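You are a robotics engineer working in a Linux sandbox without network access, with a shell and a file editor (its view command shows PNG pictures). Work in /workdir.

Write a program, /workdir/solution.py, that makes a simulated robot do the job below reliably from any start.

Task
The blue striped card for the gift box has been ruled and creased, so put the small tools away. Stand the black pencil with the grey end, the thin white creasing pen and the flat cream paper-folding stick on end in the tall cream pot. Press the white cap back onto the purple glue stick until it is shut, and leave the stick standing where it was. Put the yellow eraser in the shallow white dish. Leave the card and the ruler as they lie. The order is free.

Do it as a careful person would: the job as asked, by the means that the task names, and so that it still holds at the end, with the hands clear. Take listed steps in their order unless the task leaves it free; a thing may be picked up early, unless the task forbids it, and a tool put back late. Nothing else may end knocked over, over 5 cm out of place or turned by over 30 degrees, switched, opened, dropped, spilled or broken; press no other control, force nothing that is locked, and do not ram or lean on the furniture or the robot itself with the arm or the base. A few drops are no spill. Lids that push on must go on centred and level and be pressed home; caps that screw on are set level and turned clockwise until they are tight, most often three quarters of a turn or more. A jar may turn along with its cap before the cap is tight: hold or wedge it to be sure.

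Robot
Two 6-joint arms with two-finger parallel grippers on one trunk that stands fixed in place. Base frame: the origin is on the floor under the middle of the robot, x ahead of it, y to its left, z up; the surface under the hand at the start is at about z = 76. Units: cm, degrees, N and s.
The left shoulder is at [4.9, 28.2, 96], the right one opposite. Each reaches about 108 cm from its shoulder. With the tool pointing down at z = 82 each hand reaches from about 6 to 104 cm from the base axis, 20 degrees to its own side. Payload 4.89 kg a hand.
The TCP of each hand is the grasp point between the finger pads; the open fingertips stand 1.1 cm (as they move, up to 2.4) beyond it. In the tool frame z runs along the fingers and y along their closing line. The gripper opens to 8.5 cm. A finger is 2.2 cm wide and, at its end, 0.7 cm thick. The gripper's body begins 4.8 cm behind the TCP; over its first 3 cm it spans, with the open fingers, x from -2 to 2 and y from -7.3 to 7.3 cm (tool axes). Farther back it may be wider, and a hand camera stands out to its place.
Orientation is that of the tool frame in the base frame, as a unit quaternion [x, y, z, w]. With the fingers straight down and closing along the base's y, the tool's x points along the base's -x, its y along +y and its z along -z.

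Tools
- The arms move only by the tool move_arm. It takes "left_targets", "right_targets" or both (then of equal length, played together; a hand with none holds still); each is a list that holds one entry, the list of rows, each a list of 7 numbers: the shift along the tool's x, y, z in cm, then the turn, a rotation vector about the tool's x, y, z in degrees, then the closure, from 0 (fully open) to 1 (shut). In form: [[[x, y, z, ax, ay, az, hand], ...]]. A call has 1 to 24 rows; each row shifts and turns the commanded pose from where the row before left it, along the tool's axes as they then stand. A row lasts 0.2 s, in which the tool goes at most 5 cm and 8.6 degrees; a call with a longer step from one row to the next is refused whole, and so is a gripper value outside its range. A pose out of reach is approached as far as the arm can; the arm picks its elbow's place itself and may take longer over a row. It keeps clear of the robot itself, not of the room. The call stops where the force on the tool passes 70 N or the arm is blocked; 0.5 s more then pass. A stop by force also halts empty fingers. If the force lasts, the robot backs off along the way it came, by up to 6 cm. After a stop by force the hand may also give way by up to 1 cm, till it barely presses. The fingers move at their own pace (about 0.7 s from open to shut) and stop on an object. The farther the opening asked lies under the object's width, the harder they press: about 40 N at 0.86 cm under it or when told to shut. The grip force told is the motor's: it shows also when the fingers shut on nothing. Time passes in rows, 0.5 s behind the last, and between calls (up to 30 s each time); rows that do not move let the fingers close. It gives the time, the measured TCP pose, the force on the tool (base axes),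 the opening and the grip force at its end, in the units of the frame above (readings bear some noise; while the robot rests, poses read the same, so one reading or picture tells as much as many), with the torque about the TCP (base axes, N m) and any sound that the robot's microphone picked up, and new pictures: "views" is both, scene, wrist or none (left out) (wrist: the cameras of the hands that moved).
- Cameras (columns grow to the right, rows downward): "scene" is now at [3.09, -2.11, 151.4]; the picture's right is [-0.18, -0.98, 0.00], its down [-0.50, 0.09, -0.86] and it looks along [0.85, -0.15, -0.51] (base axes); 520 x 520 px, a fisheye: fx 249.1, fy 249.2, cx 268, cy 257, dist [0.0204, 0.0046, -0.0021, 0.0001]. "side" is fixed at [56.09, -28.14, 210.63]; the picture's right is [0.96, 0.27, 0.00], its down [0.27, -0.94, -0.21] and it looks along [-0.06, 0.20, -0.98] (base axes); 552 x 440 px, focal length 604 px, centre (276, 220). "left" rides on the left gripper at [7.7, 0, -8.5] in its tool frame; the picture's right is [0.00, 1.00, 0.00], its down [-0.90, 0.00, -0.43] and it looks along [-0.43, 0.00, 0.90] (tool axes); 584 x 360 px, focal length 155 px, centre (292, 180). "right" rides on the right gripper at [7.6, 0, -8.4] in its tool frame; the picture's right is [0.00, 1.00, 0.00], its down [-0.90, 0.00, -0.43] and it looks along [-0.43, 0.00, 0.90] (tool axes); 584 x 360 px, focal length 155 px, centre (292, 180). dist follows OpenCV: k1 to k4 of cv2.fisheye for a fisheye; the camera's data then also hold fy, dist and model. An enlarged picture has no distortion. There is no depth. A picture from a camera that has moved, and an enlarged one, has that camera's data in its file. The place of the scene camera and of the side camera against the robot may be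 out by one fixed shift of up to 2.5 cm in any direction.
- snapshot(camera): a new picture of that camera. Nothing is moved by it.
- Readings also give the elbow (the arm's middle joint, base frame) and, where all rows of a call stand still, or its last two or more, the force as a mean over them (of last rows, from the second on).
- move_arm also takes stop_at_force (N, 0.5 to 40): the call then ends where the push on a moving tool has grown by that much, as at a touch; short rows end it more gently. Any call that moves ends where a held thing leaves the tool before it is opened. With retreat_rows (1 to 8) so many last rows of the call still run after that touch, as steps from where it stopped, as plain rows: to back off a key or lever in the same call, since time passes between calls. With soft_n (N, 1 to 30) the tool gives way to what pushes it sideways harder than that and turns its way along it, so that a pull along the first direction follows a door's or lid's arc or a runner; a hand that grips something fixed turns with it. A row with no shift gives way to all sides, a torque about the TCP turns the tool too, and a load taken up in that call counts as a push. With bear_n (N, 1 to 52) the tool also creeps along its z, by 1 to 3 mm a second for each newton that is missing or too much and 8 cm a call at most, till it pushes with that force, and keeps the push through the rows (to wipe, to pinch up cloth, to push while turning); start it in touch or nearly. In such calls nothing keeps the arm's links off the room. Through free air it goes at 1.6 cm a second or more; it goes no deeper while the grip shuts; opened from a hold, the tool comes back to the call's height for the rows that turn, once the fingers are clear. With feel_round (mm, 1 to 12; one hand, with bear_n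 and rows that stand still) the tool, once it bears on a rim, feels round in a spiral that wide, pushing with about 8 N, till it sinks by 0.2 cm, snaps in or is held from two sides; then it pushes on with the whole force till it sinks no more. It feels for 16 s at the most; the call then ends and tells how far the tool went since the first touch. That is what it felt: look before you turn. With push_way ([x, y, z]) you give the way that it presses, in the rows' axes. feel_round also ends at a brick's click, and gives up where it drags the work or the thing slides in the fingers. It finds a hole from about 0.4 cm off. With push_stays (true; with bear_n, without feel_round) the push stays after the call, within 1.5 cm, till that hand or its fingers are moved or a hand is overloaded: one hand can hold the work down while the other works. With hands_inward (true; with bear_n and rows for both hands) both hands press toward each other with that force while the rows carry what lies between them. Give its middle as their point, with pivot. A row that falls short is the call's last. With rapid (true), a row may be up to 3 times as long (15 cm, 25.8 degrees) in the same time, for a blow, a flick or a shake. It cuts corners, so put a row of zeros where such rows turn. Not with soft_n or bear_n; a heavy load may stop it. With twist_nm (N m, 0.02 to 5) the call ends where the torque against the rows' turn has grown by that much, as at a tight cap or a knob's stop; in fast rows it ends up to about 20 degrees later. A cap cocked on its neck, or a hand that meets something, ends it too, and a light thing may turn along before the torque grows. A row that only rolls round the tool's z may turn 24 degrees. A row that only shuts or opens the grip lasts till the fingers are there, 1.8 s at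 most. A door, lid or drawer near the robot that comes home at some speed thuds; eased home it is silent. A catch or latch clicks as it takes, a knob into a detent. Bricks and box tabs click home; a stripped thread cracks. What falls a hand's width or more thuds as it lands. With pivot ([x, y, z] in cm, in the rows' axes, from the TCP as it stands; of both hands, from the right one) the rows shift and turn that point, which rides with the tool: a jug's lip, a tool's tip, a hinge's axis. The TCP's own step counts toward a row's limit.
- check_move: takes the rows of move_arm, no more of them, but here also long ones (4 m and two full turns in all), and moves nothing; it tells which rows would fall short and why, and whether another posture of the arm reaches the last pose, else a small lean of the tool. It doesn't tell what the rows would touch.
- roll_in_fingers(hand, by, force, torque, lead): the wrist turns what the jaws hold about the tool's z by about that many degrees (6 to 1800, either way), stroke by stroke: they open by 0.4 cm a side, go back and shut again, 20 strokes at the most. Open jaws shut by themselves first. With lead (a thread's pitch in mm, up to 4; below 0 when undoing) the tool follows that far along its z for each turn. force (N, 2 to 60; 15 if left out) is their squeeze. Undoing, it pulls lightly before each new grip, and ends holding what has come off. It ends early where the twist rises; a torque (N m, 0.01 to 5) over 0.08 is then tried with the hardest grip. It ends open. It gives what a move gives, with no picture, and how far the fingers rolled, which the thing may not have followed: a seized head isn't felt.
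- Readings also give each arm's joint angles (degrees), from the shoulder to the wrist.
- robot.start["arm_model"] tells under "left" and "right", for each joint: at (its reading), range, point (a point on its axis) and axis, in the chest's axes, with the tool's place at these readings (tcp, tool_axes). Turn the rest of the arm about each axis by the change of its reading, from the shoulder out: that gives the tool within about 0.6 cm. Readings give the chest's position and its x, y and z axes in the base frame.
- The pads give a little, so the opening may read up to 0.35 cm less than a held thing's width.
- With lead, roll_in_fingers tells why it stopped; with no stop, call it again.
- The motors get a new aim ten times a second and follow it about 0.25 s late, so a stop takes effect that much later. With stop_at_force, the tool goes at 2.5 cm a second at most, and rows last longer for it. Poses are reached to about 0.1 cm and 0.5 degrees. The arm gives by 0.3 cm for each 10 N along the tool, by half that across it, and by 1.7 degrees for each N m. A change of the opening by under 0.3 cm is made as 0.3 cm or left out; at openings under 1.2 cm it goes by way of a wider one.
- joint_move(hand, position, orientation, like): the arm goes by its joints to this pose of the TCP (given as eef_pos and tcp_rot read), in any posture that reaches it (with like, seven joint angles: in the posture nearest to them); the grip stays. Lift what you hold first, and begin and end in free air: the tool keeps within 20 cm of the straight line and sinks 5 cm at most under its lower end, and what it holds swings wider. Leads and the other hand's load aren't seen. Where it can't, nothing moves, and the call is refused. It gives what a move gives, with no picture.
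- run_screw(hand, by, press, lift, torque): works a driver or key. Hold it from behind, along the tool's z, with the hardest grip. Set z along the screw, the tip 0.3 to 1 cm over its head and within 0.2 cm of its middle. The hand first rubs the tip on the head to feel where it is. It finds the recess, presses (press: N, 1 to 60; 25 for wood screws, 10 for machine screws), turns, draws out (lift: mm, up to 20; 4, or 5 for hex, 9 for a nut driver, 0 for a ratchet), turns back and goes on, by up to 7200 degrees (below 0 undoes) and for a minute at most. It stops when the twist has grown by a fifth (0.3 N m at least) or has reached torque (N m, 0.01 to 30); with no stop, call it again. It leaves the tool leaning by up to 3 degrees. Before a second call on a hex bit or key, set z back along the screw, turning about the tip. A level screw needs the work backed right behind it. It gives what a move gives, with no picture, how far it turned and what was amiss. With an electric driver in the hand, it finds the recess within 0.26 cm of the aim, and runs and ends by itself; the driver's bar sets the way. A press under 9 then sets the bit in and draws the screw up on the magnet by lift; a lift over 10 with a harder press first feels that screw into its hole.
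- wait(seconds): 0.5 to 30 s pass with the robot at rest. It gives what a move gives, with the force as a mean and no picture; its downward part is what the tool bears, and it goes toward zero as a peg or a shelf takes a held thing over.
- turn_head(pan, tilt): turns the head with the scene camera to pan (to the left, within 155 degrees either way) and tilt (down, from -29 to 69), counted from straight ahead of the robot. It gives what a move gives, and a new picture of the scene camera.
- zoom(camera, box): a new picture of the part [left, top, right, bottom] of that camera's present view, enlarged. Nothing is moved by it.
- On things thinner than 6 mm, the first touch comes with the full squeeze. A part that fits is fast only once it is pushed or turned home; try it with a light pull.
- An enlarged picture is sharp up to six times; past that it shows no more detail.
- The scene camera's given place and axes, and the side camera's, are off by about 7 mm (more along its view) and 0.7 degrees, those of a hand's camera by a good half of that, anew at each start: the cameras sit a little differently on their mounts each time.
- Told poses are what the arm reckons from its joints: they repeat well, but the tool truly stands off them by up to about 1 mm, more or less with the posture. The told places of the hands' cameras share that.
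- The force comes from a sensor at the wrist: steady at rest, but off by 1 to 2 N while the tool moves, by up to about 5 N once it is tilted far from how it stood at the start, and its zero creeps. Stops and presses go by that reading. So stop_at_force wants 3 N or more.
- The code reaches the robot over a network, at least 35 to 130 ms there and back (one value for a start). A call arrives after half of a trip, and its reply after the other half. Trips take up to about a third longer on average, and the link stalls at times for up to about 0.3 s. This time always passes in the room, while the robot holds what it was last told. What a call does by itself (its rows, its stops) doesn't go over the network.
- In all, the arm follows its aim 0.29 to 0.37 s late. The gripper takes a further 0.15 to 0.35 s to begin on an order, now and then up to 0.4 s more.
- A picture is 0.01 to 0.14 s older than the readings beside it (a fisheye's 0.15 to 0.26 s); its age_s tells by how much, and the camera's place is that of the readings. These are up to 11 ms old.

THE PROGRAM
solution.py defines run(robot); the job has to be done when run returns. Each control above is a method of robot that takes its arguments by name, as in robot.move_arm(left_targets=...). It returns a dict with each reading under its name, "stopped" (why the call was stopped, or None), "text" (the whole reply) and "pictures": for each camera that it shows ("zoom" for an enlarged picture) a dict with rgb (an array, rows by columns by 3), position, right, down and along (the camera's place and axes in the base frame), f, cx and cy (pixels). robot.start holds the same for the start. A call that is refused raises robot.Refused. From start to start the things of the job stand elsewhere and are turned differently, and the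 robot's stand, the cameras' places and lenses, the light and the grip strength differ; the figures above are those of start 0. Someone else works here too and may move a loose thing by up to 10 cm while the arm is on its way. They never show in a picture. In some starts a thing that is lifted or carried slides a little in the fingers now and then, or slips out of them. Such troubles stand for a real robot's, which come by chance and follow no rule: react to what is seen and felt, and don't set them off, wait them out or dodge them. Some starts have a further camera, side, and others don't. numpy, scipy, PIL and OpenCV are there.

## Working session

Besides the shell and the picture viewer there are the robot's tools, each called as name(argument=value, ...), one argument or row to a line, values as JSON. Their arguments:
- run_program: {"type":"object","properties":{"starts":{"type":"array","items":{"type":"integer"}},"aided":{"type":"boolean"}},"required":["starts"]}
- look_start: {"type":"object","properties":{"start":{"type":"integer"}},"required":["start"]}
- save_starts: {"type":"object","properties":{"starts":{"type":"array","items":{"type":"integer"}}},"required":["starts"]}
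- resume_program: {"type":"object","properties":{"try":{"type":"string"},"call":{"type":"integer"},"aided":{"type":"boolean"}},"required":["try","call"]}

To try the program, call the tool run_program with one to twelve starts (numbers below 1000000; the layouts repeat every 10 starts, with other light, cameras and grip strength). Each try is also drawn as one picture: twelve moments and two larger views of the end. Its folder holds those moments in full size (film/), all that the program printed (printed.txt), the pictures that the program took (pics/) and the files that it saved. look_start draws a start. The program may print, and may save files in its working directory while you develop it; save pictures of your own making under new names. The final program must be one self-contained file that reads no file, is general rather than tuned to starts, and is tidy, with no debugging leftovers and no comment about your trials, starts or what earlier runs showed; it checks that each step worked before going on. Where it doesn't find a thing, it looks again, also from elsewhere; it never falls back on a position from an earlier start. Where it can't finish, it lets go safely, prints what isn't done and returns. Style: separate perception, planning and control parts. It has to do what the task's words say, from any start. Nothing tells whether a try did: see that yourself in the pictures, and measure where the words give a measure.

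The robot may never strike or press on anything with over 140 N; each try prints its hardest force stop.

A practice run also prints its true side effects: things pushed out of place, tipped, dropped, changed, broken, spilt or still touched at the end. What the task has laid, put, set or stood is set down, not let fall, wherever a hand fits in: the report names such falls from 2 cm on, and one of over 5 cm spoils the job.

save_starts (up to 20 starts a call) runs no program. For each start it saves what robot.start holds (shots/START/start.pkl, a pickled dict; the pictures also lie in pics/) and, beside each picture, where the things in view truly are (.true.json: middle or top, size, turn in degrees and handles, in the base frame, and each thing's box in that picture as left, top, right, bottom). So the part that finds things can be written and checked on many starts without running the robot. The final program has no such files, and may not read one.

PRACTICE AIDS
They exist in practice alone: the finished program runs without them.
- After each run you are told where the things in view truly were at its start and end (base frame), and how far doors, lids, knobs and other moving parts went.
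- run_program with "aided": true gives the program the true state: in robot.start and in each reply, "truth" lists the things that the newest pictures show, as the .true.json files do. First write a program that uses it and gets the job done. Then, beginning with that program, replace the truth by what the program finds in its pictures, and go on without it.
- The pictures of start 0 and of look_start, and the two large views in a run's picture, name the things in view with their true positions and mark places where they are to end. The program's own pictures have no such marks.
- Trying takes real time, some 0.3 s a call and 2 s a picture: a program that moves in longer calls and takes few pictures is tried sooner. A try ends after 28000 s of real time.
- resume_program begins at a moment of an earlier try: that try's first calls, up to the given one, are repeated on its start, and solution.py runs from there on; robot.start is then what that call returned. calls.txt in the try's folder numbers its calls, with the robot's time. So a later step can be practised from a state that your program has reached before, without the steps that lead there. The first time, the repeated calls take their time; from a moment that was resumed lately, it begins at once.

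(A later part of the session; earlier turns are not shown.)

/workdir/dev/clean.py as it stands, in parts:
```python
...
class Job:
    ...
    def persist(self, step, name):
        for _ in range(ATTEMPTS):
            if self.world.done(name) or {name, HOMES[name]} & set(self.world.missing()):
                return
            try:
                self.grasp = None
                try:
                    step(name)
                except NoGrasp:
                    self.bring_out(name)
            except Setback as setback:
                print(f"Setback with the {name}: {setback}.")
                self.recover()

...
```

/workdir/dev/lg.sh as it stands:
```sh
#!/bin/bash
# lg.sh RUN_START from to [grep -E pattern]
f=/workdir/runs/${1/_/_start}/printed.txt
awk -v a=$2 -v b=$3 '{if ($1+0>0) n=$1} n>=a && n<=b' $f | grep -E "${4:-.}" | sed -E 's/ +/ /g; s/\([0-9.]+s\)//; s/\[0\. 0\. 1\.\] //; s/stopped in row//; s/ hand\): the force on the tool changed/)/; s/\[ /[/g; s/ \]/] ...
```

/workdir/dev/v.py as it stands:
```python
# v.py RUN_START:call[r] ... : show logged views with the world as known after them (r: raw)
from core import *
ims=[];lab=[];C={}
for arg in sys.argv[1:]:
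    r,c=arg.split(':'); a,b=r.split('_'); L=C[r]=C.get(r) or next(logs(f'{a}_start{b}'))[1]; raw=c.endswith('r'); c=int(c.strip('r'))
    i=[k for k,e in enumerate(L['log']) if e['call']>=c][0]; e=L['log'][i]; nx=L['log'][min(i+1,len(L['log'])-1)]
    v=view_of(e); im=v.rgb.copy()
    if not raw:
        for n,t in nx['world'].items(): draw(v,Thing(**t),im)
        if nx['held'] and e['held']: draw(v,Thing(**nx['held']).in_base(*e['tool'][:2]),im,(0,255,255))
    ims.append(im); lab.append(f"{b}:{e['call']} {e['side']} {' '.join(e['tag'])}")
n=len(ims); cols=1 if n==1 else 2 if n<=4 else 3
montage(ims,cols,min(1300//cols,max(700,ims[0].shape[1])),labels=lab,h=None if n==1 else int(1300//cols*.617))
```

run_program(
  starts=[200,201,202,203,204,205,206,207,208,209,215,147],
  aided=true,
)

```text
start 200: the program ran to its end; ended at 440 s after 237 calls; force stops 0; side effects: none; picture: runs/019_start200/film.png
truly, at the start (base frame, cm): graphite pencil middle [72.1, 27.5, 76.4], turned -134.0 degrees; brush pot middle [47.7, 2.2, 80.5], turned -115.0 degrees; creasing pen middle [81.0, -9.4, 76.5], turned -104.0 degrees; paper burnisher middle [70.7, -11.5, 76.3], turned 72.0 degrees; glue stick middle [40.9, -3.5, 79.7], turned 127.0 degrees; eraser middle [66.6, 2.6, 76.5], turned -148.0 degrees; bead dish middle [51.9, -30.7, 77.9], turned 5.0 degrees; glue stick cap middle [48.0, 10.0, 77.2], turned -90.0 degrees; gift tag middle [67.0, -26.0, 76.0], its own corners [[62.3, -23.4, 76.0], [62.8, -29.4, 76.0], [71.7, -28.6, 76.0], [71.2, -22.6, 76.0]], 100% lying open; striped card middle [77.5, 20.4, 76.0], its own corners [[62.5, 31.4, 76.0], [62.3, 10.0, 76.0], [92.0, 9.6, 76.0], [92.2, 31.1, 76.0]], 100% lying open; gift tag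 middle [66.5, -35.5, 76.0], its own corners [[62.4, -32.0, 76.0], [61.7, -37.9, 76.0], [70.6, -39.0, 76.0], [71.3, -33.1, 76.0]], 100% lying open; bonbon charm middle [70.4, 39.0, 76.3], turned -117.0 degrees
truly, at the end (base frame, cm): graphite pencil middle [48.8, 0.3, 83.8], turned 178.0 degrees; brush pot middle [47.7, 2.2, 80.5], turned -115.0 degrees; creasing pen middle [49.2, 3.1, 83.0], turned 165.0 degrees; paper burnisher middle [48.7, 1.8, 82.8], turned 165.0 degrees; glue stick middle [40.9, -3.5, 79.7], turned 129.0 degrees; eraser middle [51.9, -30.7, 77.2], turned -150.0 degrees; bead dish middle [51.9, -30.7, 77.9], turned 5.0 degrees
truly, parts that move: ink pad lid turns from 0 (shut) to 150 (open) degrees: -0 at the start, -0 to -0 on the way, -0 at the end

start 201: the program ran to its end; ended at 567 s after 296 calls; force stops 0; side effects: none; picture: runs/019_start201/film.png
truly, at the start (base frame, cm): graphite pencil middle [89.7, 9.3, 76.4], turned -60.0 degrees; brush pot middle [50.3, -13.2, 80.5], turned -79.0 degrees; creasing pen middle [75.2, -10.0, 76.5], turned 127.0 degrees; paper burnisher middle [77.6, -24.4, 76.3], turned 95.0 degrees; glue stick middle [43.4, -2.5, 79.7], turned -59.0 degrees; eraser middle [71.6, -28.5, 76.5], turned -144.0 degrees; bead dish middle [55.9, -41.8, 77.9], turned -54.0 degrees; ink pad lid middle [67.4, -58.0, 77.7], turned to -0.0 degrees (shut 0.0, open 150.0); gift tag middle [66.5, -45.5, 76.0], its own corners [[62.4, -42.0, 76.0], [61.7, -47.9, 76.0], [70.6, -49.0, 76.0], [71.3, -43.1, 76.0]], 100% lying open; ink pad middle [67.5, -58.0, 76.7], turned -90.0 degrees; glue stick cap middle [48.0, 0.0, 77.2], turned -90.0 degrees; star stamp middle [79.0, -48.0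, 79.0], turned -98.0 degrees; gift tag middle [67.0, -36.0, 76.0], its own corners [[62.2, -33.4, 76.0], [62.8, -39.4, 76.0], [71.7, -38.6, 76.0], [71.2, -32.6, 76.0]], 100% lying open; gold paint pan middle [82.0, -58.0, 76.5], turned -90.0 degrees; wooden star middle [82.4, -38.0, 76.2], turned -90.0 degrees; striped card middle [77.5, 10.4, 76.0], its own corners [[62.5, 21.4, 76.0], [62.3, 0.0, 76.0], [92.0, -0.4, 76.0], [92.2, 21.1, 76.0]], 100% lying open
truly, at the end (base frame, cm): graphite pencil middle [50.8, -14.3, 83.1], turned 104.0 degrees; brush pot middle [50.3, -13.2, 80.5], turned -79.0 degrees; creasing pen middle [48.7, -13.3, 82.9], turned -23.0 degrees; paper burnisher middle [52.2, -13.7, 83.5], turned -12.0 degrees; glue stick middle [43.4, -2.4, 79.7], turned -62.0 degrees; eraser middle [55.8, -41.5, 77.2], turned -150.0 degrees; bead dish middle [55.9, -41.8, 77.9], turned -54.0 degrees
truly, parts that move: ink pad lid turns from 0 (shut) to 150 (open) degrees: -0 at the start, -0 to -0 on the way, -0 at the end

start 202: the program ran to its end; ended at 452 s after 230 calls; force stops 0; side effects: none; picture: runs/019_start202/film.png
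truly, at the start (base frame, cm): graphite pencil middle [69.1, 11.5, 76.4], turned -179.0 degrees; brush pot middle [44.4, 3.3, 80.5], turned 15.0 degrees; creasing pen middle [66.5, -18.2, 76.5], turned 0.0 degrees; paper burnisher middle [75.0, -25.8, 76.3], turned -153.0 degrees; glue stick middle [66.1, 16.1, 79.7], turned -162.0 degrees; eraser middle [78.3, -5.8, 76.5], turned -88.0 degrees; bead dish middle [62.3, -38.1, 77.9], turned 15.0 degrees; gift tag middle [72.0, -36.0, 76.0], its own corners [[67.2, -33.4, 76.0], [67.8, -39.4, 76.0], [76.7, -38.6, 76.0], [76.2, -32.6, 76.0]], 100% lying open; gift tag middle [71.5, -45.5, 76.0], its own corners [[67.4, -42.0, 76.0], [66.7, -47.9, 76.0], [75.6, -49.0, 76.0], [76.3, -43.1, 76.0]], 100% lying open; glue stick cap middle [53.0, 0.0, 77.2], turned -90.0 degrees; ink pad lid middle [72.4, -58.0, 77.7], turned to -0.0 degrees (shut 0.0, open 150.0); star stamp middle [84.0, -48.0, 79.0], turned -98.0 degrees; ink pad middle [72.5, -58.0, 76.7], turned -90.0 degrees; wooden star middle [87.4, -38.0, 76.2], turned -90.0 degrees; bonbon charm middle [75.4, 29.0, 76.3], turned -117.0 degrees; gold paint pan middle [87.0, -58.0, 76.5], turned -90.0 degrees
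truly, at the end (base frame, cm): graphite pencil middle [45.7, 4.9, 83.6], turned 175.0 degrees; brush pot middle [44.4, 3.3, 80.5], turned 15.0 degrees; creasing pen middle [46.1, 4.1, 83.0], turned 164.0 degrees; paper burnisher middle [45.4, 2.8, 82.9], turned -16.0 degrees; glue stick middle [66.0, 16.0, 79.7], turned -158.0 degrees; eraser middle [62.1, -38.2, 77.2], turned -90.0 degrees; bead dish middle [62.3, -38.1, 77.9], turned 15.0 degrees
truly, parts that move: ink pad lid turns from 0 (shut) to 150 (open) degrees: -0 at the start, -0 to -0 on the way, -0 at the end

start 203: the program ran to its end; ended at 367 s after 200 calls; force stops 0; side effects: none; picture: runs/019_start203/film.png
truly, at the start (base frame, cm): graphite pencil middle [76.5, 29.2, 76.4], turned 158.0 degrees; brush pot middle [50.1, -4.9, 80.5], turned -156.0 degrees; creasing pen middle [64.8, -13.9, 76.5], turned -45.0 degrees; paper burnisher middle [70.3, 6.3, 76.3], turned 10.0 degrees; glue stick middle [55.5, 21.1, 79.7], turned -47.0 degrees; eraser middle [88.9, -8.7, 76.5], turned 43.0 degrees; bead dish middle [53.1, -36.3, 77.9], turned 126.0 degrees; gift tag middle [67.0, -26.0, 76.0], its own corners [[62.3, -23.4, 76.0], [62.8, -29.4, 76.0], [71.7, -28.6, 76.0], [71.2, -22.6, 76.0]], 100% lying open; gift tag middle [66.5, -35.5, 76.0], its own corners [[62.4, -32.0, 76.0], [61.7, -37.9, 76.0], [70.6, -39.0, 76.0], [71.3, -33.1, 76.0]], 100% lying open; ink pad lid middle [67.4, -48.0, 77.7], turned to -0.0 degrees (shut 0.0, open 150.0); star stamp middle [79.0, -38.0, 79.0], turned -98.0 degrees; ink pad middle [67.5, -48.0, 76.7], turned -90.0 degrees; wooden star middle [82.4, -28.0, 76.2], turned -90.0 degrees; glue stick cap middle [48.0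, 10.0, 77.2], turned -90.0 degrees; gold paint pan middle [82.0, -48.0, 76.5], turned -90.0 degrees
truly, at the end (base frame, cm): graphite pencil middle [48.2, -4.6, 83.5], turned 48.0 degrees; brush pot middle [50.1, -4.9, 80.5], turned -156.0 degrees; creasing pen middle [50.2, -6.5, 83.2], turned -127.0 degrees; paper burnisher middle [51.1, -4.4, 82.9], turned 20.0 degrees; glue stick middle [55.6, 21.1, 79.7], turned -46.0 degrees; eraser middle [52.7, -36.5, 77.4], turned 31.0 degrees; bead dish middle [53.1, -36.3, 77.9], turned 126.0 degrees
truly, parts that move: ink pad lid turns from 0 (shut) to 150 (open) degrees: -0 at the start, -0 to -0 on the way, -0 at the end

start 204: the program ran to its end; ended at 360 s after 201 calls; force stops 0; side effects: none; picture: runs/019_start204/film.png
truly, at the start (base frame, cm): graphite pencil middle [79.6, 11.2, 76.4], turned 147.0 degrees; brush pot middle [54.9, 9.3, 80.5], turned 45.0 degrees; creasing pen middle [72.7, -13.8, 76.5], turned 173.0 degrees; paper burnisher middle [73.0, -21.0, 76.3], turned 25.0 degrees; glue stick middle [65.9, 1.1, 79.7], turned 112.0 degrees; eraser middle [86.0, -16.3, 76.5], turned -42.0 degrees; bead dish middle [42.6, -26.5, 77.9], turned 47.0 degrees; gift tag middle [67.0, -31.0, 76.0], its own corners [[62.2, -28.4, 76.0], [62.8, -34.4, 76.0], [71.7, -33.6, 76.0], [71.2, -27.6, 76.0]], 100% lying open; gift tag middle [66.5, -40.5, 76.0], its own corners [[62.4, -37.0, 76.0], [61.7, -42.9, 76.0], [70.6, -44.0, 76.0], [71.3, -38.1, 76.0]], 100% lying open; star stamp middle [79.0, -43.0, 79.0], turned -98.0 degrees; wooden star middle [82.4, -33.0, 76.2], turned -90.0 degrees; ink pad lid middle [67.4, -53.0, 77.7], turned to -0.0 degrees (shut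 0.0, open 150.0); ink pad middle [67.5, -53.0, 76.7], turned -90.0 degrees; glue stick cap middle [48.0, 5.0, 77.2], turned -90.0 degrees; wrapped sweet middle [93.5, -24.5, 76.6], turned -105.0 degrees; gold paint pan middle [82.0, -53.0, 76.5], turned -90.0 degrees
truly, at the end (base frame, cm): graphite pencil middle [56.7, 8.5, 83.7], turned 29.0 degrees; brush pot middle [54.9, 9.3, 80.5], turned 45.0 degrees; creasing pen middle [54.9, 10.9, 82.7], turned -161.0 degrees; paper burnisher middle [55.9, 9.7, 82.9], turned 25.0 degrees; glue stick middle [66.0, 1.1, 79.7], turned 114.0 degrees; eraser middle [42.6, -26.5, 77.2], turned -30.0 degrees; bead dish middle [42.6, -26.5, 77.9], turned 47.0 degrees
truly, parts that move: ink pad lid turns from 0 (shut) to 150 (open) degrees: -0 at the start, -0 to -0 on the way, -0 at the end

start 205: the program ran to its end; ended at 385 s after 213 calls; force stops 0; side effects: none; picture: runs/019_start205/film.png
truly, at the start (base frame, cm): graphite pencil middle [74.1, 15.9, 76.4], turned 157.0 degrees; brush pot middle [66.2, -24.9, 80.5], turned 78.0 degrees; creasing pen middle [75.2, -36.2, 76.5], turned -80.0 degrees; paper burnisher middle [75.7, -11.2, 76.3], turned -160.0 degrees; glue stick middle [61.1, -2.5, 79.7], turned -138.0 degrees; eraser middle [65.9, -9.5, 76.5], turned 75.0 degrees; bead dish middle [41.7, -13.1, 77.9], turned -38.0 degrees; glue stick cap middle [48.0, 0.0, 77.2], turned -90.0 degrees; striped card middle [77.5, 10.4, 76.0], its own corners [[62.5, 21.4, 76.0], [62.3, 0.0, 76.0], [92.0, -0.4, 76.0], [92.2, 21.1, 76.0]], 100% lying open; bonbon charm middle [70.4, 29.0, 76.3], turned -117.0 degrees; gift tag middle [67.0, -36.0, 76.0], its own corners [[62.2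, -33.4, 76.0], [62.8, -39.4, 76.0], [71.7, -38.6, 76.0], [71.2, -32.6, 76.0]], 100% lying open; gift tag middle [66.5, -45.5, 76.0], its own corners [[62.4, -42.0, 76.0], [61.7, -47.9, 76.0], [70.6, -49.0, 76.0], [71.3, -43.1, 76.0]], 100% lying open
truly, at the end (base frame, cm): graphite pencil middle [66.1, -23.5, 83.8], turned 30.0 degrees; brush pot middle [66.2, -24.9, 80.5], turned 78.0 degrees; creasing pen middle [67.0, -26.4, 83.0], turned -19.0 degrees; paper burnisher middle [67.5, -24.9, 83.0], turned 154.0 degrees; glue stick middle [61.0, -2.5, 79.7], turned -136.0 degrees; eraser middle [41.8, -13.1, 77.2], turned 75.0 degrees; bead dish middle [41.7, -13.1, 77.9], turned -38.0 degrees
truly, parts that move: ink pad lid turns from 0 (shut) to 150 (open) degrees: -0 at the start, -0 to -0 on the way, -0 at the end

start 206: the program ran to its end; ended at 467 s after 263 calls; force stops 1, the hardest at 70 N; side effects: none; picture: runs/019_start206/film.png
truly, at the start (base frame, cm): graphite pencil middle [69.9, 15.9, 76.4], turned 106.0 degrees; brush pot middle [53.9, 12.3, 80.5], turned 102.0 degrees; creasing pen middle [69.6, -15.8, 76.5], turned 40.0 degrees; paper burnisher middle [73.7, -2.6, 76.3], turned -36.0 degrees; glue stick middle [37.2, 14.9, 79.7], turned 36.0 degrees; eraser middle [84.1, -32.0, 76.5], turned -101.0 degrees; bead dish middle [56.0, -8.4, 77.9], turned 3.0 degrees; glue stick cap middle [43.0, 5.0, 77.2], turned -90.0 degrees; bonbon charm middle [65.4, 34.0, 76.3], turned -117.0 degrees; striped card middle [72.5, 15.4, 76.0], its own corners [[57.5, 26.4, 76.0], [57.3, 5.0, 76.0], [87.0, 4.6, 76.0], [87.2, 26.1, 76.0]], 100% lying open; gift tag middle [62.0, -31.0, 76.0], its own corners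 [[57.2, -28.4, 76.0], [57.8, -34.4, 76.0], [66.7, -33.6, 76.0], [66.2, -27.6, 76.0]], 100% lying open
truly, at the end (base frame, cm): graphite pencil middle [54.4, 14.4, 83.9], turned 25.0 degrees; brush pot middle [53.9, 12.3, 80.5], turned 102.0 degrees; creasing pen middle [55.3, 11.4, 82.6], turned -148.0 degrees; paper burnisher middle [54.7, 13.0, 82.9], turned -148.0 degrees; glue stick middle [36.8, 14.8, 79.7], turned 40.0 degrees; eraser middle [55.7, -8.3, 77.2], turned -105.0 degrees; bead dish middle [56.0, -8.4, 77.9], turned 3.0 degrees

start 207: the program ran to its end; ended at 756 s after 415 calls; force stops 0; side effects: glue stick/cap tipped; glue stick/cap on the floor; picture: runs/019_start207/film.png
truly, at the start (base frame, cm): graphite pencil middle [81.7, 7.0, 76.4], turned -158.0 degrees; brush pot middle [40.9, -2.7, 80.5], turned -136.0 degrees; creasing pen middle [54.9, -6.6, 76.5], turned -69.0 degrees; paper burnisher middle [57.1, -22.7, 76.3], turned -160.0 degrees; glue stick middle [41.2, 34.7, 79.7], turned 105.0 degrees; eraser middle [77.1, -21.3, 76.5], turned 97.0 degrees; bead dish middle [42.4, -26.1, 77.9], turned 172.0 degrees; bonbon charm middle [65.4, 34.0, 76.3], turned -117.0 degrees; gift tag middle [62.0, -31.0, 76.0], its own corners [[57.2, -28.4, 76.0], [57.8, -34.4, 76.0], [66.7, -33.6, 76.0], [66.2, -27.6, 76.0]], 100% lying open; star stamp middle [74.0, -43.0, 79.0], turned -98.0 degrees; gift tag middle [61.5, -40.5, 76.0], its own corners [[57.4, -37.0, 76.0], [56.7, -42.9, 76.0], [65.6, -44.0, 76.0], [66.3, -38.1, 76.0]], 100% lying open; wooden star middle [77.4, -33.0, 76.2], turned -90.0 degrees; ink pad lid middle [62.4, -53.0, 77.7], turned to -0.0 degrees (shut 0.0, open 150.0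); striped card middle [72.5, 15.4, 76.0], its own corners [[57.5, 26.4, 76.0], [57.3, 5.0, 76.0], [87.0, 4.6, 76.0], [87.2, 26.1, 76.0]], 100% lying open; ink pad middle [62.5, -53.0, 76.7], turned -90.0 degrees; gold paint pan middle [77.0, -53.0, 76.5], turned -90.0 degrees
truly, at the end (base frame, cm): graphite pencil middle [40.8, -4.7, 83.7], turned -40.0 degrees; brush pot middle [40.9, -2.7, 80.5], turned -136.0 degrees; creasing pen middle [42.0, -4.0, 83.0], turned 4.0 degrees; paper burnisher middle [42.2, -2.5, 83.0], turned 173.0 degrees; glue stick middle [41.2, 34.7, 79.7], turned 105.0 degrees; eraser middle [42.4, -26.3, 77.2], turned 105.0 degrees; bead dish middle [42.4, -26.1, 77.9], turned 172.0 degrees
truly, parts that move: ink pad lid turns from 0 (shut) to 150 (open) degrees: -0 at the start, -0 to -0 on the way, -0 at the end; spare drawer slides from 0 (shut) to 90 (open) mm: 0 at the start, 0 to 0 on the way, 0 at the end

start 208: the program ran to its end; ended at 371 s after 195 calls; force stops 0; side effects: none; picture: runs/019_start208/film.png
truly, at the start (base frame, cm): graphite pencil middle [66.0, 22.8, 76.4], turned 170.0 degrees; brush pot middle [47.9, -6.8, 80.5], turned 55.0 degrees; creasing pen middle [64.3, -5.4, 76.5], turned -101.0 degrees; paper burnisher middle [74.2, -17.7, 76.3], turned 85.0 degrees; glue stick middle [42.7, 29.3, 79.7], turned 169.0 degrees; eraser middle [71.0, 6.3, 76.5], turned -15.0 degrees; bead dish middle [42.0, -32.8, 77.9], turned 151.0 degrees; gift tag middle [67.0, -26.0, 76.0], its own corners [[62.3, -23.4, 76.0], [62.8, -29.4, 76.0], [71.7, -28.6, 76.0], [71.2, -22.6, 76.0]], 100% lying open; gift tag middle [66.5, -35.5, 76.0], its own corners [[62.4, -32.0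, 76.0], [61.7, -37.9, 76.0], [70.6, -39.0, 76.0], [71.3, -33.1, 76.0]], 100% lying open; glue stick cap middle [48.0, 10.0, 77.2], turned -90.0 degrees; star stamp middle [79.0, -38.0, 79.0], turned -98.0 degrees; ink pad lid middle [67.4, -48.0, 77.7], turned to -0.0 degrees (shut 0.0, open 150.0); wooden star middle [82.4, -28.0, 76.2], turned -90.0 degrees; ink pad middle [67.5, -48.0, 76.7], turned -90.0 degrees; bonbon charm middle [70.4, 39.0, 76.3], turned -117.0 degrees; striped card middle [77.5, 20.4, 76.0], its own corners [[62.5, 31.4, 76.0], [62.3, 10.0, 76.0], [92.0, 9.6, 76.0], [92.2, 31.1, 76.0]], 100% lying open
truly, at the end (base frame, cm): graphite pencil middle [48.6, -8.8, 83.8], turned 165.0 degrees; brush pot middle [47.9, -6.8, 80.5], turned 55.0 degrees; creasing pen middle [49.5, -6.1, 82.9], turned 149.0 degrees; paper burnisher middle [48.9, -7.4, 82.9], turned -26.0 degrees; glue stick middle [42.6, 29.4, 79.7], turned 167.0 degrees; eraser middle [42.2, -32.9, 77.2], turned -15.0 degrees; bead dish middle [42.0, -32.8, 77.9], turned 151.0 degrees; glue stick cap middle [42.6, 29.4, 83.1], turned -135.0 degrees
truly, parts that move: ink pad lid turns from 0 (shut) to 150 (open) degrees: -0 at the start, -0 to -0 on the way, -0 at the end

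start 209: the program ran to its end; ended at 678 s after 358 calls; force stops 0; side effects: none; picture: runs/019_start209/film.png
truly, at the start (base frame, cm): graphite pencil middle [64.8, 0.5, 76.4], turned 4.0 degrees; brush pot middle [43.3, -33.4, 80.5], turned -141.0 degrees; creasing pen middle [64.7, -11.6, 76.5], turned -63.0 degrees; paper burnisher middle [71.9, -23.0, 76.3], turned -82.0 degrees; glue stick middle [56.0, 6.9, 79.7], turned 167.0 degrees; eraser middle [69.5, -34.0, 76.5], turned -112.0 degrees; bead dish middle [38.0, -16.2, 77.9], turned -98.0 degrees; gift tag middle [62.0, -36.0, 76.0], its own corners [[57.2, -33.4, 76.0], [57.8, -39.4, 76.0], [66.7, -38.6, 76.0], [66.2, -32.6, 76.0]], 100% lying open; gift tag middle [61.5, -45.5, 76.0], its own corners [[57.4, -42.0, 76.0], [56.7, -47.9, 76.0], [65.6, -49.0, 76.0], [66.3, -43.1, 76.0]], 100% lying open; ink pad lid middle [62.4, -58.0, 77.7], turned to -0.0 degrees (shut 0.0, open 150.0); ink pad middle [62.5, -58.0, 76.7], turned -90.0 degrees; glue stick cap middle [43.0, 0.0, 77.2], turned -90.0 degrees; bonbon charm middle [65.4, 29.0, 76.3], turned -117.0 degrees; star stamp middle [74.0, -48.0, 79.0], turned -98.0 degrees; striped card middle [72.5, 10.4, 76.0], its own corners [[57.5, 21.4, 76.0], [57.3, 0.0, 76.0], [87.0, -0.4, 76.0], [87.2, 21.1, 76.0]], 100% lying open; wooden star middle [77.4, -38.0, 76.2], turned -90.0 degrees
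truly, at the end (base frame, cm): graphite pencil middle [41.5, -33.9, 83.6], turned -116.0 degrees; brush pot middle [43.3, -33.4, 80.5], turned -141.0 degrees; creasing pen middle [44.8, -33.0, 82.6], turned -103.0 degrees; paper burnisher middle [42.7, -34.4, 82.9], turned -117.0 degrees; glue stick middle [55.9, 6.9, 79.7], turned 171.0 degrees; eraser middle [38.0, -16.2, 77.2], turned -120.0 degrees; bead dish middle [38.0, -16.2, 77.9], turned -98.0 degrees
truly, parts that move: ink pad lid turns from 0 (shut) to 150 (open) degrees: -0 at the start, -0 to -0 on the way, -0 at the end

start 215: the program ran to its end; ended at 414 s after 238 calls; force stops 0; side effects: none; picture: runs/019_start215/film.png
truly, at the start (base frame, cm): graphite pencil middle [74.1, 15.9, 76.4], turned 157.0 degrees; brush pot middle [66.2, -24.9, 80.5], turned 78.0 degrees; creasing pen middle [75.2, -36.2, 76.5], turned -80.0 degrees; paper burnisher middle [75.7, -11.2, 76.3], turned -159.0 degrees; glue stick middle [61.1, -2.5, 79.7], turned -138.0 degrees; eraser middle [65.9, -9.5, 76.5], turned 75.0 degrees; bead dish middle [41.7, -13.1, 77.9], turned -38.0 degrees; glue stick cap middle [48.0, 0.0, 77.2], turned -90.0 degrees; gift tag middle [66.5, -45.5, 76.0], its own corners [[62.4, -42.0, 76.0], [61.7, -47.9, 76.0], [70.6, -49.0, 76.0], [71.3, -43.1, 76.0]], 100% lying open; gift tag middle [67.0, -36.0, 76.0], its own corners [[62.3, -33.4, 76.0], [62.8, -39.4, 76.0], [71.7, -38.6, 76.0], [71.2, -32.6, 76.0]], 100% lying open; ink pad lid middle [67.4, -58.0, 77.7], turned to -0.0 degrees (shut 0.0, open 150.0); bonbon charm middle [70.4, 29.0, 76.3], turned -117.0 degrees; ink pad middle [67.5, -58.0, 76.7], turned -90.0 degrees; star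 stamp middle [79.0, -48.0, 79.0], turned -98.0 degrees; striped card middle [77.5, 10.5, 76.0], its own corners [[62.5, 21.4, 76.0], [62.3, 0.0, 76.0], [92.0, -0.4, 76.0], [92.2, 21.1, 76.0]], 100% lying open
truly, at the end (base frame, cm): graphite pencil middle [64.0, -25.0, 83.8], turned 122.0 degrees; brush pot middle [66.2, -24.9, 80.5], turned 78.0 degrees; creasing pen middle [66.7, -23.4, 83.2], turned -15.0 degrees; paper burnisher middle [67.0, -25.7, 82.9], turned 152.0 degrees; glue stick middle [60.7, -2.6, 79.7], turned -136.0 degrees; eraser middle [41.6, -13.0, 77.2], turned 75.0 degrees; bead dish middle [41.7, -13.1, 77.9], turned -37.0 degrees
truly, parts that move: ink pad lid turns from 0 (shut) to 150 (open) degrees: -0 at the start, -0 to -0 on the way, -0 at the end

start 147: the program ran to its end; ended at 734 s after 389 calls; force stops 0; side effects: none; picture: runs/019_start147/film.png
truly, at the start (base frame, cm): graphite pencil middle [81.7, 7.0, 76.4], turned -158.0 degrees; brush pot middle [40.9, -2.7, 80.5], turned -136.0 degrees; creasing pen middle [54.9, -6.6, 76.5], turned -69.0 degrees; paper burnisher middle [57.1, -22.7, 76.3], turned -160.0 degrees; glue stick middle [41.2, 34.7, 79.7], turned 105.0 degrees; eraser middle [77.1, -21.3, 76.5], turned 97.0 degrees; bead dish middle [42.4, -26.1, 77.9], turned 172.0 degrees; bonbon charm middle [65.4, 34.0, 76.3], turned -117.0 degrees; striped card middle [72.5, 15.4, 76.0], its own corners [[57.5, 26.4, 76.0], [57.3, 5.0, 76.0], [87.0, 4.6, 76.0], [87.2, 26.1, 76.0]], 100% lying open; gift tag middle [62.0, -31.0, 76.0], its own corners [[57.2, -28.4, 76.0], [57.8, -34.4, 76.0], [66.7, -33.6, 76.0], [66.2, -27.6, 76.0]], 100% lying open; red paper middle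 [66.0, 55.0, 76.0], its own corners [[58.0, 61.9, 76.0], [59.1, 47.0, 76.0], [74.0, 48.0, 76.0], [73.0, 63.0, 76.0]], 100% lying open; gift tag middle [61.5, -40.5, 76.0], its own corners [[57.4, -37.0, 76.0], [56.7, -42.9, 76.0], [65.6, -44.0, 76.0], [66.3, -38.1, 76.0]], 100% lying open; glue stick cap middle [43.0, 5.0, 77.2], turned -90.0 degrees; navy pencil middle [87.8, 40.6, 76.3], turned -151.0 degrees; coloured pencil middle [88.9, 40.3, 76.3], turned -151.0 degrees; coloured pencil middle [89.6, 39.8, 76.3], turned -151.0 degrees
truly, at the end (base frame, cm): graphite pencil middle [42.0, -4.2, 83.6], turned -11.0 degrees; brush pot middle [40.9, -2.7, 80.5], turned -136.0 degrees; creasing pen middle [54.9, -6.6, 76.5], turned -69.0 degrees; paper burnisher middle [42.0, -2.8, 82.9], turned 167.0 degrees; glue stick middle [41.3, 34.7, 79.7], turned 105.0 degrees; eraser middle [42.5, -26.1, 77.2], turned 90.0 degrees; bead dish middle [42.4, -26.1, 77.9], turned 172.0 degrees
truly, parts that move: ink pad lid turns from 0 (shut) to 150 (open) degrees: -0 at the start, -0 to -0 on the way, -0 at the end; spare drawer slides from 0 (shut) to 90 (open) mm: 0 at the start, 0 to 0 on the way, 0 at the end
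```

```bash
cd /workdir/dev && python rep.py 019 | sed -E 's/stopped in row [0-9]+ \([a-z]+ hand\): //g; s/; the commanded[^|]*//g; s/Setback with the //g'
```

```text
019_start147 | @53 hook 1.09 | @55 snap | on 0.70 z83.07 | @72 eraser: the right arm stopped: the held thing left the tool| @155 pen: the pen cannot be made out from close by. | @179 scan left [ 50. -35.  76 | @184 scan left [50.  0. 76.]  | @190 scan left [50. 35. 76.]  | @197 scan right [ 82. -35.  7 | @203 scan right [82.  0. 76.] | @209 scan left [82. 35. 76.]  | @232 [fit_in_hand pencil 0.34 e0.1] | @270 pen: the pen cannot be made out from close by. | @293 scan left [ 50. -35.  76 | @298 scan left [50.  0. 76.]  | @303 scan left [50. 35. 76.]  | @309 scan right [ 82. -35.  7 | @315 scan right [82.  0. 76.] | @323 scan left [82. 35. 76.]  | @354 pen: the pen cannot be made out from close by. | @387 Not done: the pen is not in the pot. | T=734.5 cpu 413
019_start200 | @32 cap: the cap cannot be made out from close by. | @88 hook 1.13 | @90 snap | on 0.81 z83.06 | T=439.7 cpu 179
019_start201 | @55 hook 1.05 | @57 snap | on 0.84 z83.07 | @103 folding stick: the right arm stopped: the held thing left the tool| @178 [fit_in_hand pen 0.44 e0.5] | @204 [search_pot folding stick 0.62 e3.8] | @225 pencil: the left arm stopped: the held thing left the tool| T=566.6 cpu 254
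019_start202 | @53 hook 1.02 | @55 snap | on 0.74 z83.02 | @96 folding stick: the folding stick cannot be made out from close by. | T=452.1 cpu 200
019_start203 | @55 hook 1.07 | @57 snap | on 0.83 z83.06 | T=367.0 cpu 129
019_start204 | @56 hook 0.92 | @58 snap | on 0.78 z83.08 | @117 [search_pot pencil 0.57 e25.7] | T=359.9 cpu 149
019_start205 | @57 hook 0.97 | @59 snap | on 0.81 z83.04 | @147 [fit_in_hand pen 0.25 e0.2] | @182 [fit_in_hand pencil 0.43 e0.1] | T=384.9 cpu 154
019_start206 | @58 hook -0.03 | @76 hook 1.04 | @78 snap | on 0.78 z83.1 | @195 pencil: the left arm stopped: the force on the tool passed its limit at 70 N (the readings are from aft | @197 JOINT MOVE | T=467.2 cpu 198
019_start207 | @38 cap: the right arm stopped: the held thing left the tool| @39 thud, thud | on 0.47 z82.97 | @65 scan right [ 50. -35.  7 | @70 scan right [50.  0. 76.] | @75 scan right [50. 35. 76.] | @80 scan right [ 82. -35.  7 | @85 scan right [82.  0. 76.] | @92 scan left [82. 35. 76.]  | @245 track cap 6.81 | @245 bring_out cap | @245 cap: there is no way to grasp the cap. | @261 bring_out cap | @261 bring_out cap | @261 cap: there is no way to grasp the cap. | @275 bring_out cap | @288 cap: the cap cannot be made out from close by. | @319 cap: the cap cannot be made out from close by. | on 0.49 z83.01 | @345 scan right [ 50. -35.  7 | @350 scan right [50.  0. 76.] | @355 scan right [50. 35. 76.] | @361 scan right [ 82. -35.  7 | @367 scan right [82.  0. 76.] | @375 scan left [82. 35. 76.]  | on 0.43 z83.01 | @413 Not done: the cap is not home on the glue stick. | T=756.4 cpu 395
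019_start208 | @54 hook 1.00 | @56 snap | on 0.80 z83.08 | T=371.1 cpu 150
019_start209 | @36 cap: the cap cannot be made out from close by. | @82 hook 1.00 | @84 snap | on 0.69 z83.09 | @166 [fit_in_hand pen 0.3 e0.4] | @204 [fit_in_hand pencil 0.43 e0.2] | @207 pencil: the pencil is no longer in the hand. | @234 scan right [ 50. -35.  7 | @239 scan right [50.  0. 76.] | @244 scan right [50. 35. 76.] | @249 scan right [ 82. -35.  7 | @254 scan right [82.  0. 76.] | @261 scan left [82. 35. 76.]  | @286 scan right [ 50. -35.  7 | @291 scan right [50.  0. 76.] | @297 scan right [50. 35. 76.] | @303 scan right [ 82. -35.  7 | @309 scan right [82.  0. 76.] | @316 scan left [82. 35. 76.]  | @355 Not done: the pencil is not in the pot. | T=678.0 cpu 332
019_start215 | @56 hook -0.00 | @74 hook 1.09 | @76 snap | on 0.84 z83.02 | T=413.9 cpu 160
```

```bash
cd /workdir/dev && ./lg.sh 019_206 170 225 "stop|go |leave|pick|HEARD|confirm|Setback|recover|JOINT|best_grasp|inspect"; grep -E "^ *(19[0-9]) " ../runs/019_start206/calls.txt | cut -c1-260; ls ../runs/019_start206/film
```

```text
 174 277.6 stop:  8 (left) [53.63 10.32 88.51] [0.4 3.5 -0.5]
 175 277.6 leave left 0.80 [-3.17 -1.79 1.67]
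 177 281.7 confirm left pen
 178 281.7 best_grasp -> left [71.6 11.05 78.77 -75.17 20.] gap 2.6 
 178 281.7 inspect pot ['left']
 178 281.7 go left [61.43 11.55 97. 30. 0.]
 181 293.6 pick pencil
 181 293.6 best_grasp -> left [71.6 11.05 78.77 -75.17 20.] gap 2.6 
 181 293.6 go left [71.6 11.05 82.77 -75.17 20.] pencil
 185 307.5 best_grasp -> left [71.52 10.27 78.77 -74.67 20.] gap 2.6 
 185 307.5 go left [71.52 10.27 82.77 -74.67 20.] pencil
 193 322.2 stop:  6 (left) [71.51 10.15 78.82] [-1. 1.4 0.8]
 195 324.6 stop:  1 (left hand): the force on the tool passed i [71.58 10.12 79.38] [-1.4 1.7 1.2]
Setback with the pencil: the left arm stopped:  1 (left hand): the force on the tool passed its limit at 70 N (the readings are from after the stop); 
 195 324.6 recover 
 196 325.6 stop:  3 (left hand): the held thing left the tool; [71.54 10.13 85.36] [-1. 1.4 0.5]
 197 328.0 JOINT MOVE
 211 331.2 best_grasp -> left [68.63 21.01 78.77 105.31 20.] gap 2.6 
 211 331.2 inspect pot ['left']
 211 331.2 go left [59.77 7.89 97. 0. 0.]
 215 366.4 pick pencil
 215 366.4 best_grasp -> left [68.63 21.01 78.77 105.31 20.] gap 2.6 
 215 366.4 go left [68.63 21.01 82.77 105.31 20.] pencil
 224 390.9 stop:  7 (left) [68.82 21.23 78.76] [0.2 -0.4 1.5]
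190 315.6 s zoom
191 316.9 s zoom
192 320.4 s move_arm
193 322.2 s move_arm
194 323.1 s move_arm
195 324.6 s move_arm
196 325.6 s move_arm
197 328.0 s joint_move
198 329.3 s move_arm
199 331.2 s move_arm
00_0s.png
01_37s.png
02_59s.png
03_78s.png
04_95s.png
05_126s.png
06_152s.png
07_201s.png
08_252s.png
09_307s.png
10_406s.png
11_467s.png
```

```bash
cd /workdir/dev && ./lg.sh 019_147 145 156 "find_near.*<pen|go |best_grasp"; ./lg.sh 019_200 22 33 "find_near.*<cap|go |best_grasp|best .*<cap"; ./lg.sh 019_209 22 37 "find_near.*<cap|go |best_grasp|best .*<cap"; ./lg.sh 019_202 88 97 "find_near.*<fold|go |best_grasp";  ./lg.sh 019_207 28 40 "stop|go |HEARD|fit_in"; ./lg.sh 019_209 195 230 "stop|go |HEARD|fit_in|search_pot"; python v.py 019_147:154r 019_200:31r 019_209:35r 019_202:95r 019_209:204 019_209:229 019_204:117r 019_205:147 019_209:166
```

```text
 146 262.5 best_grasp -> right [53.37 -1.48 78.77 109.75 20.] gap 2.8 
 146 262.5 go right [53.37 -1.48 82.77 109.75 20.] pen
 149 275.6 find_near -> 0.44 <pen [54.42 -5.58 76.5] [0.37 -0.93 0.] err [-0.48 1.02 0.]> 
 149 275.6 best_grasp -> right [52.56 -0.83 78.77 111.42 20.] gap 2.8 
 149 275.6 go right [52.56 -0.83 82.77 111.42 20.] pen
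 153 280.3 find_near -> 0.46 <pen [54.42 -5.56 76.5] [0.35 -0.94 0.] err [-0.48 1.04 0.]> 
 154 280.3 find_near -> 0.36 <pen [54.33 -5.19 76.5] [0.36 -0.93 0.] err [-0.57 1.41 0.] BIGERR> 
 155 280.3 find_near -> 0.45 <pen [54.43 -5.54 76.5] [0.34 -0.94 0.] err [-0.47 1.06 0.]> 
 22 11.8 best 0.75 <cap [47.63 10.22 77.25] err(stale) [-0.37 0.22 0.05]> next [0.61]
 22 11.8 best 0.48 <cap [48.07 10.05 77.25] err(stale) [0.07 0.05 0.05]> next [0.38]
 22 11.8 best_grasp -> right [47.63 10.22 79.19 60. 0.] gap 4.1 
 22 11.8 go right [47.63 10.22 83.19 60. 0.] cap
 26 36.7 find_near -> 0.50 <cap [48.1 10.08 77.25] err [0.1 0.08 0.05]> 
 30 40.8 find_near -> 0.45 <cap [48.12 10.1 77.25] err [0.12 0.1 0.05]> 
 31 40.8 find_near -> 0.48 <cap [48.03 9.98 77.25] err [0.03 -0.02 0.05]> 
 32 40.8 find_near -> 0.43 <cap [48.1 10.07 77.25] err [0.1 0.07 0.05]> 
 22 11.8 best 0.54 <cap [85.2 17.62 77.13] [0.15 0.99 0.] err(stale) [42.2 17.62 -0.07]> next [0.39]
 22 11.8 best 0.77 <cap [42.52 0.21 77.25] err(stale) [-0.48 0.21 0.05]> next [0.62]
 22 11.8 best_grasp -> left [42.52 0.21 79.19 -30. 0.] gap 4.1 
 22 11.8 go left [42.52 0.21 83.19 -30. 0.] cap
 26 41.0 find_near -> 0.35 <cap [43.37 -0.45 77.25] err [0.37 -0.45 0.05]> 
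 27 41.0 find_near -> 0.78 <cap [42.53 0.26 77.25] err [-0.47 0.26 0.05]> 
 27 41.0 best_grasp -> left [42.53 0.26 79.19 -30. 0.] gap 4.1 
 27 41.0 go left [42.53 0.26 83.19 -30. 0.] cap
 32 46.0 find_near -> 0.28 <cap [43.02 -0.14 77.25] err [0.02 -0.14 0.05]> 
 33 46.0 find_near -> 0.24 <cap [42.47 0.08 77.25] err [-0.53 0.08 0.05]> 
 34 46.0 find_near -> 0.24 <cap [43.01 -0.12 77.25] err [0.01 -0.12 0.05]> 
 35 46.0 find_near -> 0.30 <cap [42.98 -0.16 77.25] err [-0.02 -0.16 0.05]> 
 36 46.0 find_near -> 0.25 <cap [42.53 0.1 77.25] err [-0.47 0.1 0.05]> 
 91 151.5 find_near -> 0.94 <folding stick [74.89 -25.96 76.3] [-0.89 -0.45 0.] err [-0.11 -0.16 0.]> 
 94 155.6 find_near -> 0.94 <folding stick [74.86 -25.95 76.3] [-0.89 -0.45 0.] err [-0.14 -0.15 0.]> 
 95 155.6 find_near -> 0.53 <folding stick [74.87 -25.94 76.3] [-0.89 -0.45 0.] err [-0.13 -0.14 0.]> 
 96 155.6 find_near -> 0.92 <folding stick [74.86 -25.97 76.3] [-0.89 -0.46 0.] err [-0.14 -0.17 0.]> 
 34 52.6 fit_in_hand -> 0.77 <cap [43.16 4.96 80.26] [-0. 0.01 1.] err [0.16 0.06 -0.04]> 
 37 52.6 go right [42.67 34.51 88.1 -30. -0.33] glue stick
 38 57.6 stop:  15 (right hand): the held thing left the tool [42.76 28.82 87.9] [0.4 -0.2 0.3]
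Setback with the cap: the right arm stopped:  15 (right hand): the held thing left the tool; the commanded pose is now the measured one.
 39 58.8 HEARD ['heard: thud, thud']
 195 375.8 fit_in_hand -> 0.57 <pencil [64.6 0.49 79.37] [1. 0.06 0.] err [-0.2 -0.01 -0.03]> 
 198 375.8 go right [41.06 -31.55 99.95 -75. -66.59] pot
 204 391.6 fit_in_hand -> 0.43 <pencil [41.74 -33.74 94.68] [0.01 -0.04 1.] err [0.04 -0.04 -0.22]> 
 207 403.2 stop:  10 (right hand): the force on the tool change [40.94 -31.11 89.18] [-1.2 1. 3.2]
 224 414.3 go right [49.13 -37.75 97. 0. 0.]
 228 449.3 search_pot -> 0.65 <folding stick [42.54 -34.47 82.73] [-0.21 -0.41 0.89] err [-0.16 -0.07 -0.17]> 
 228 449.3 search_pot -> 0.84 <pen [45.04 -31.92 83.21] [-0. -0.15 -0.99] err [0.24 1.08 0.61]> 
 228 449.3 search_pot -> 0.25 <pencil [44.93 -34.35 84.09] [-0.04 0.08 1.] err [3.43 -0.45 0.49] BIGERR> 
 228 449.3 search_pot -> 0.18 <pencil [44.74 -32.84 84.01] [-0. -0.16 -0.99] err [3.24 1.06 0.41] BIGERR> 
 228 449.3 go right [59.37 -35. 99.37 0. 15.]
```

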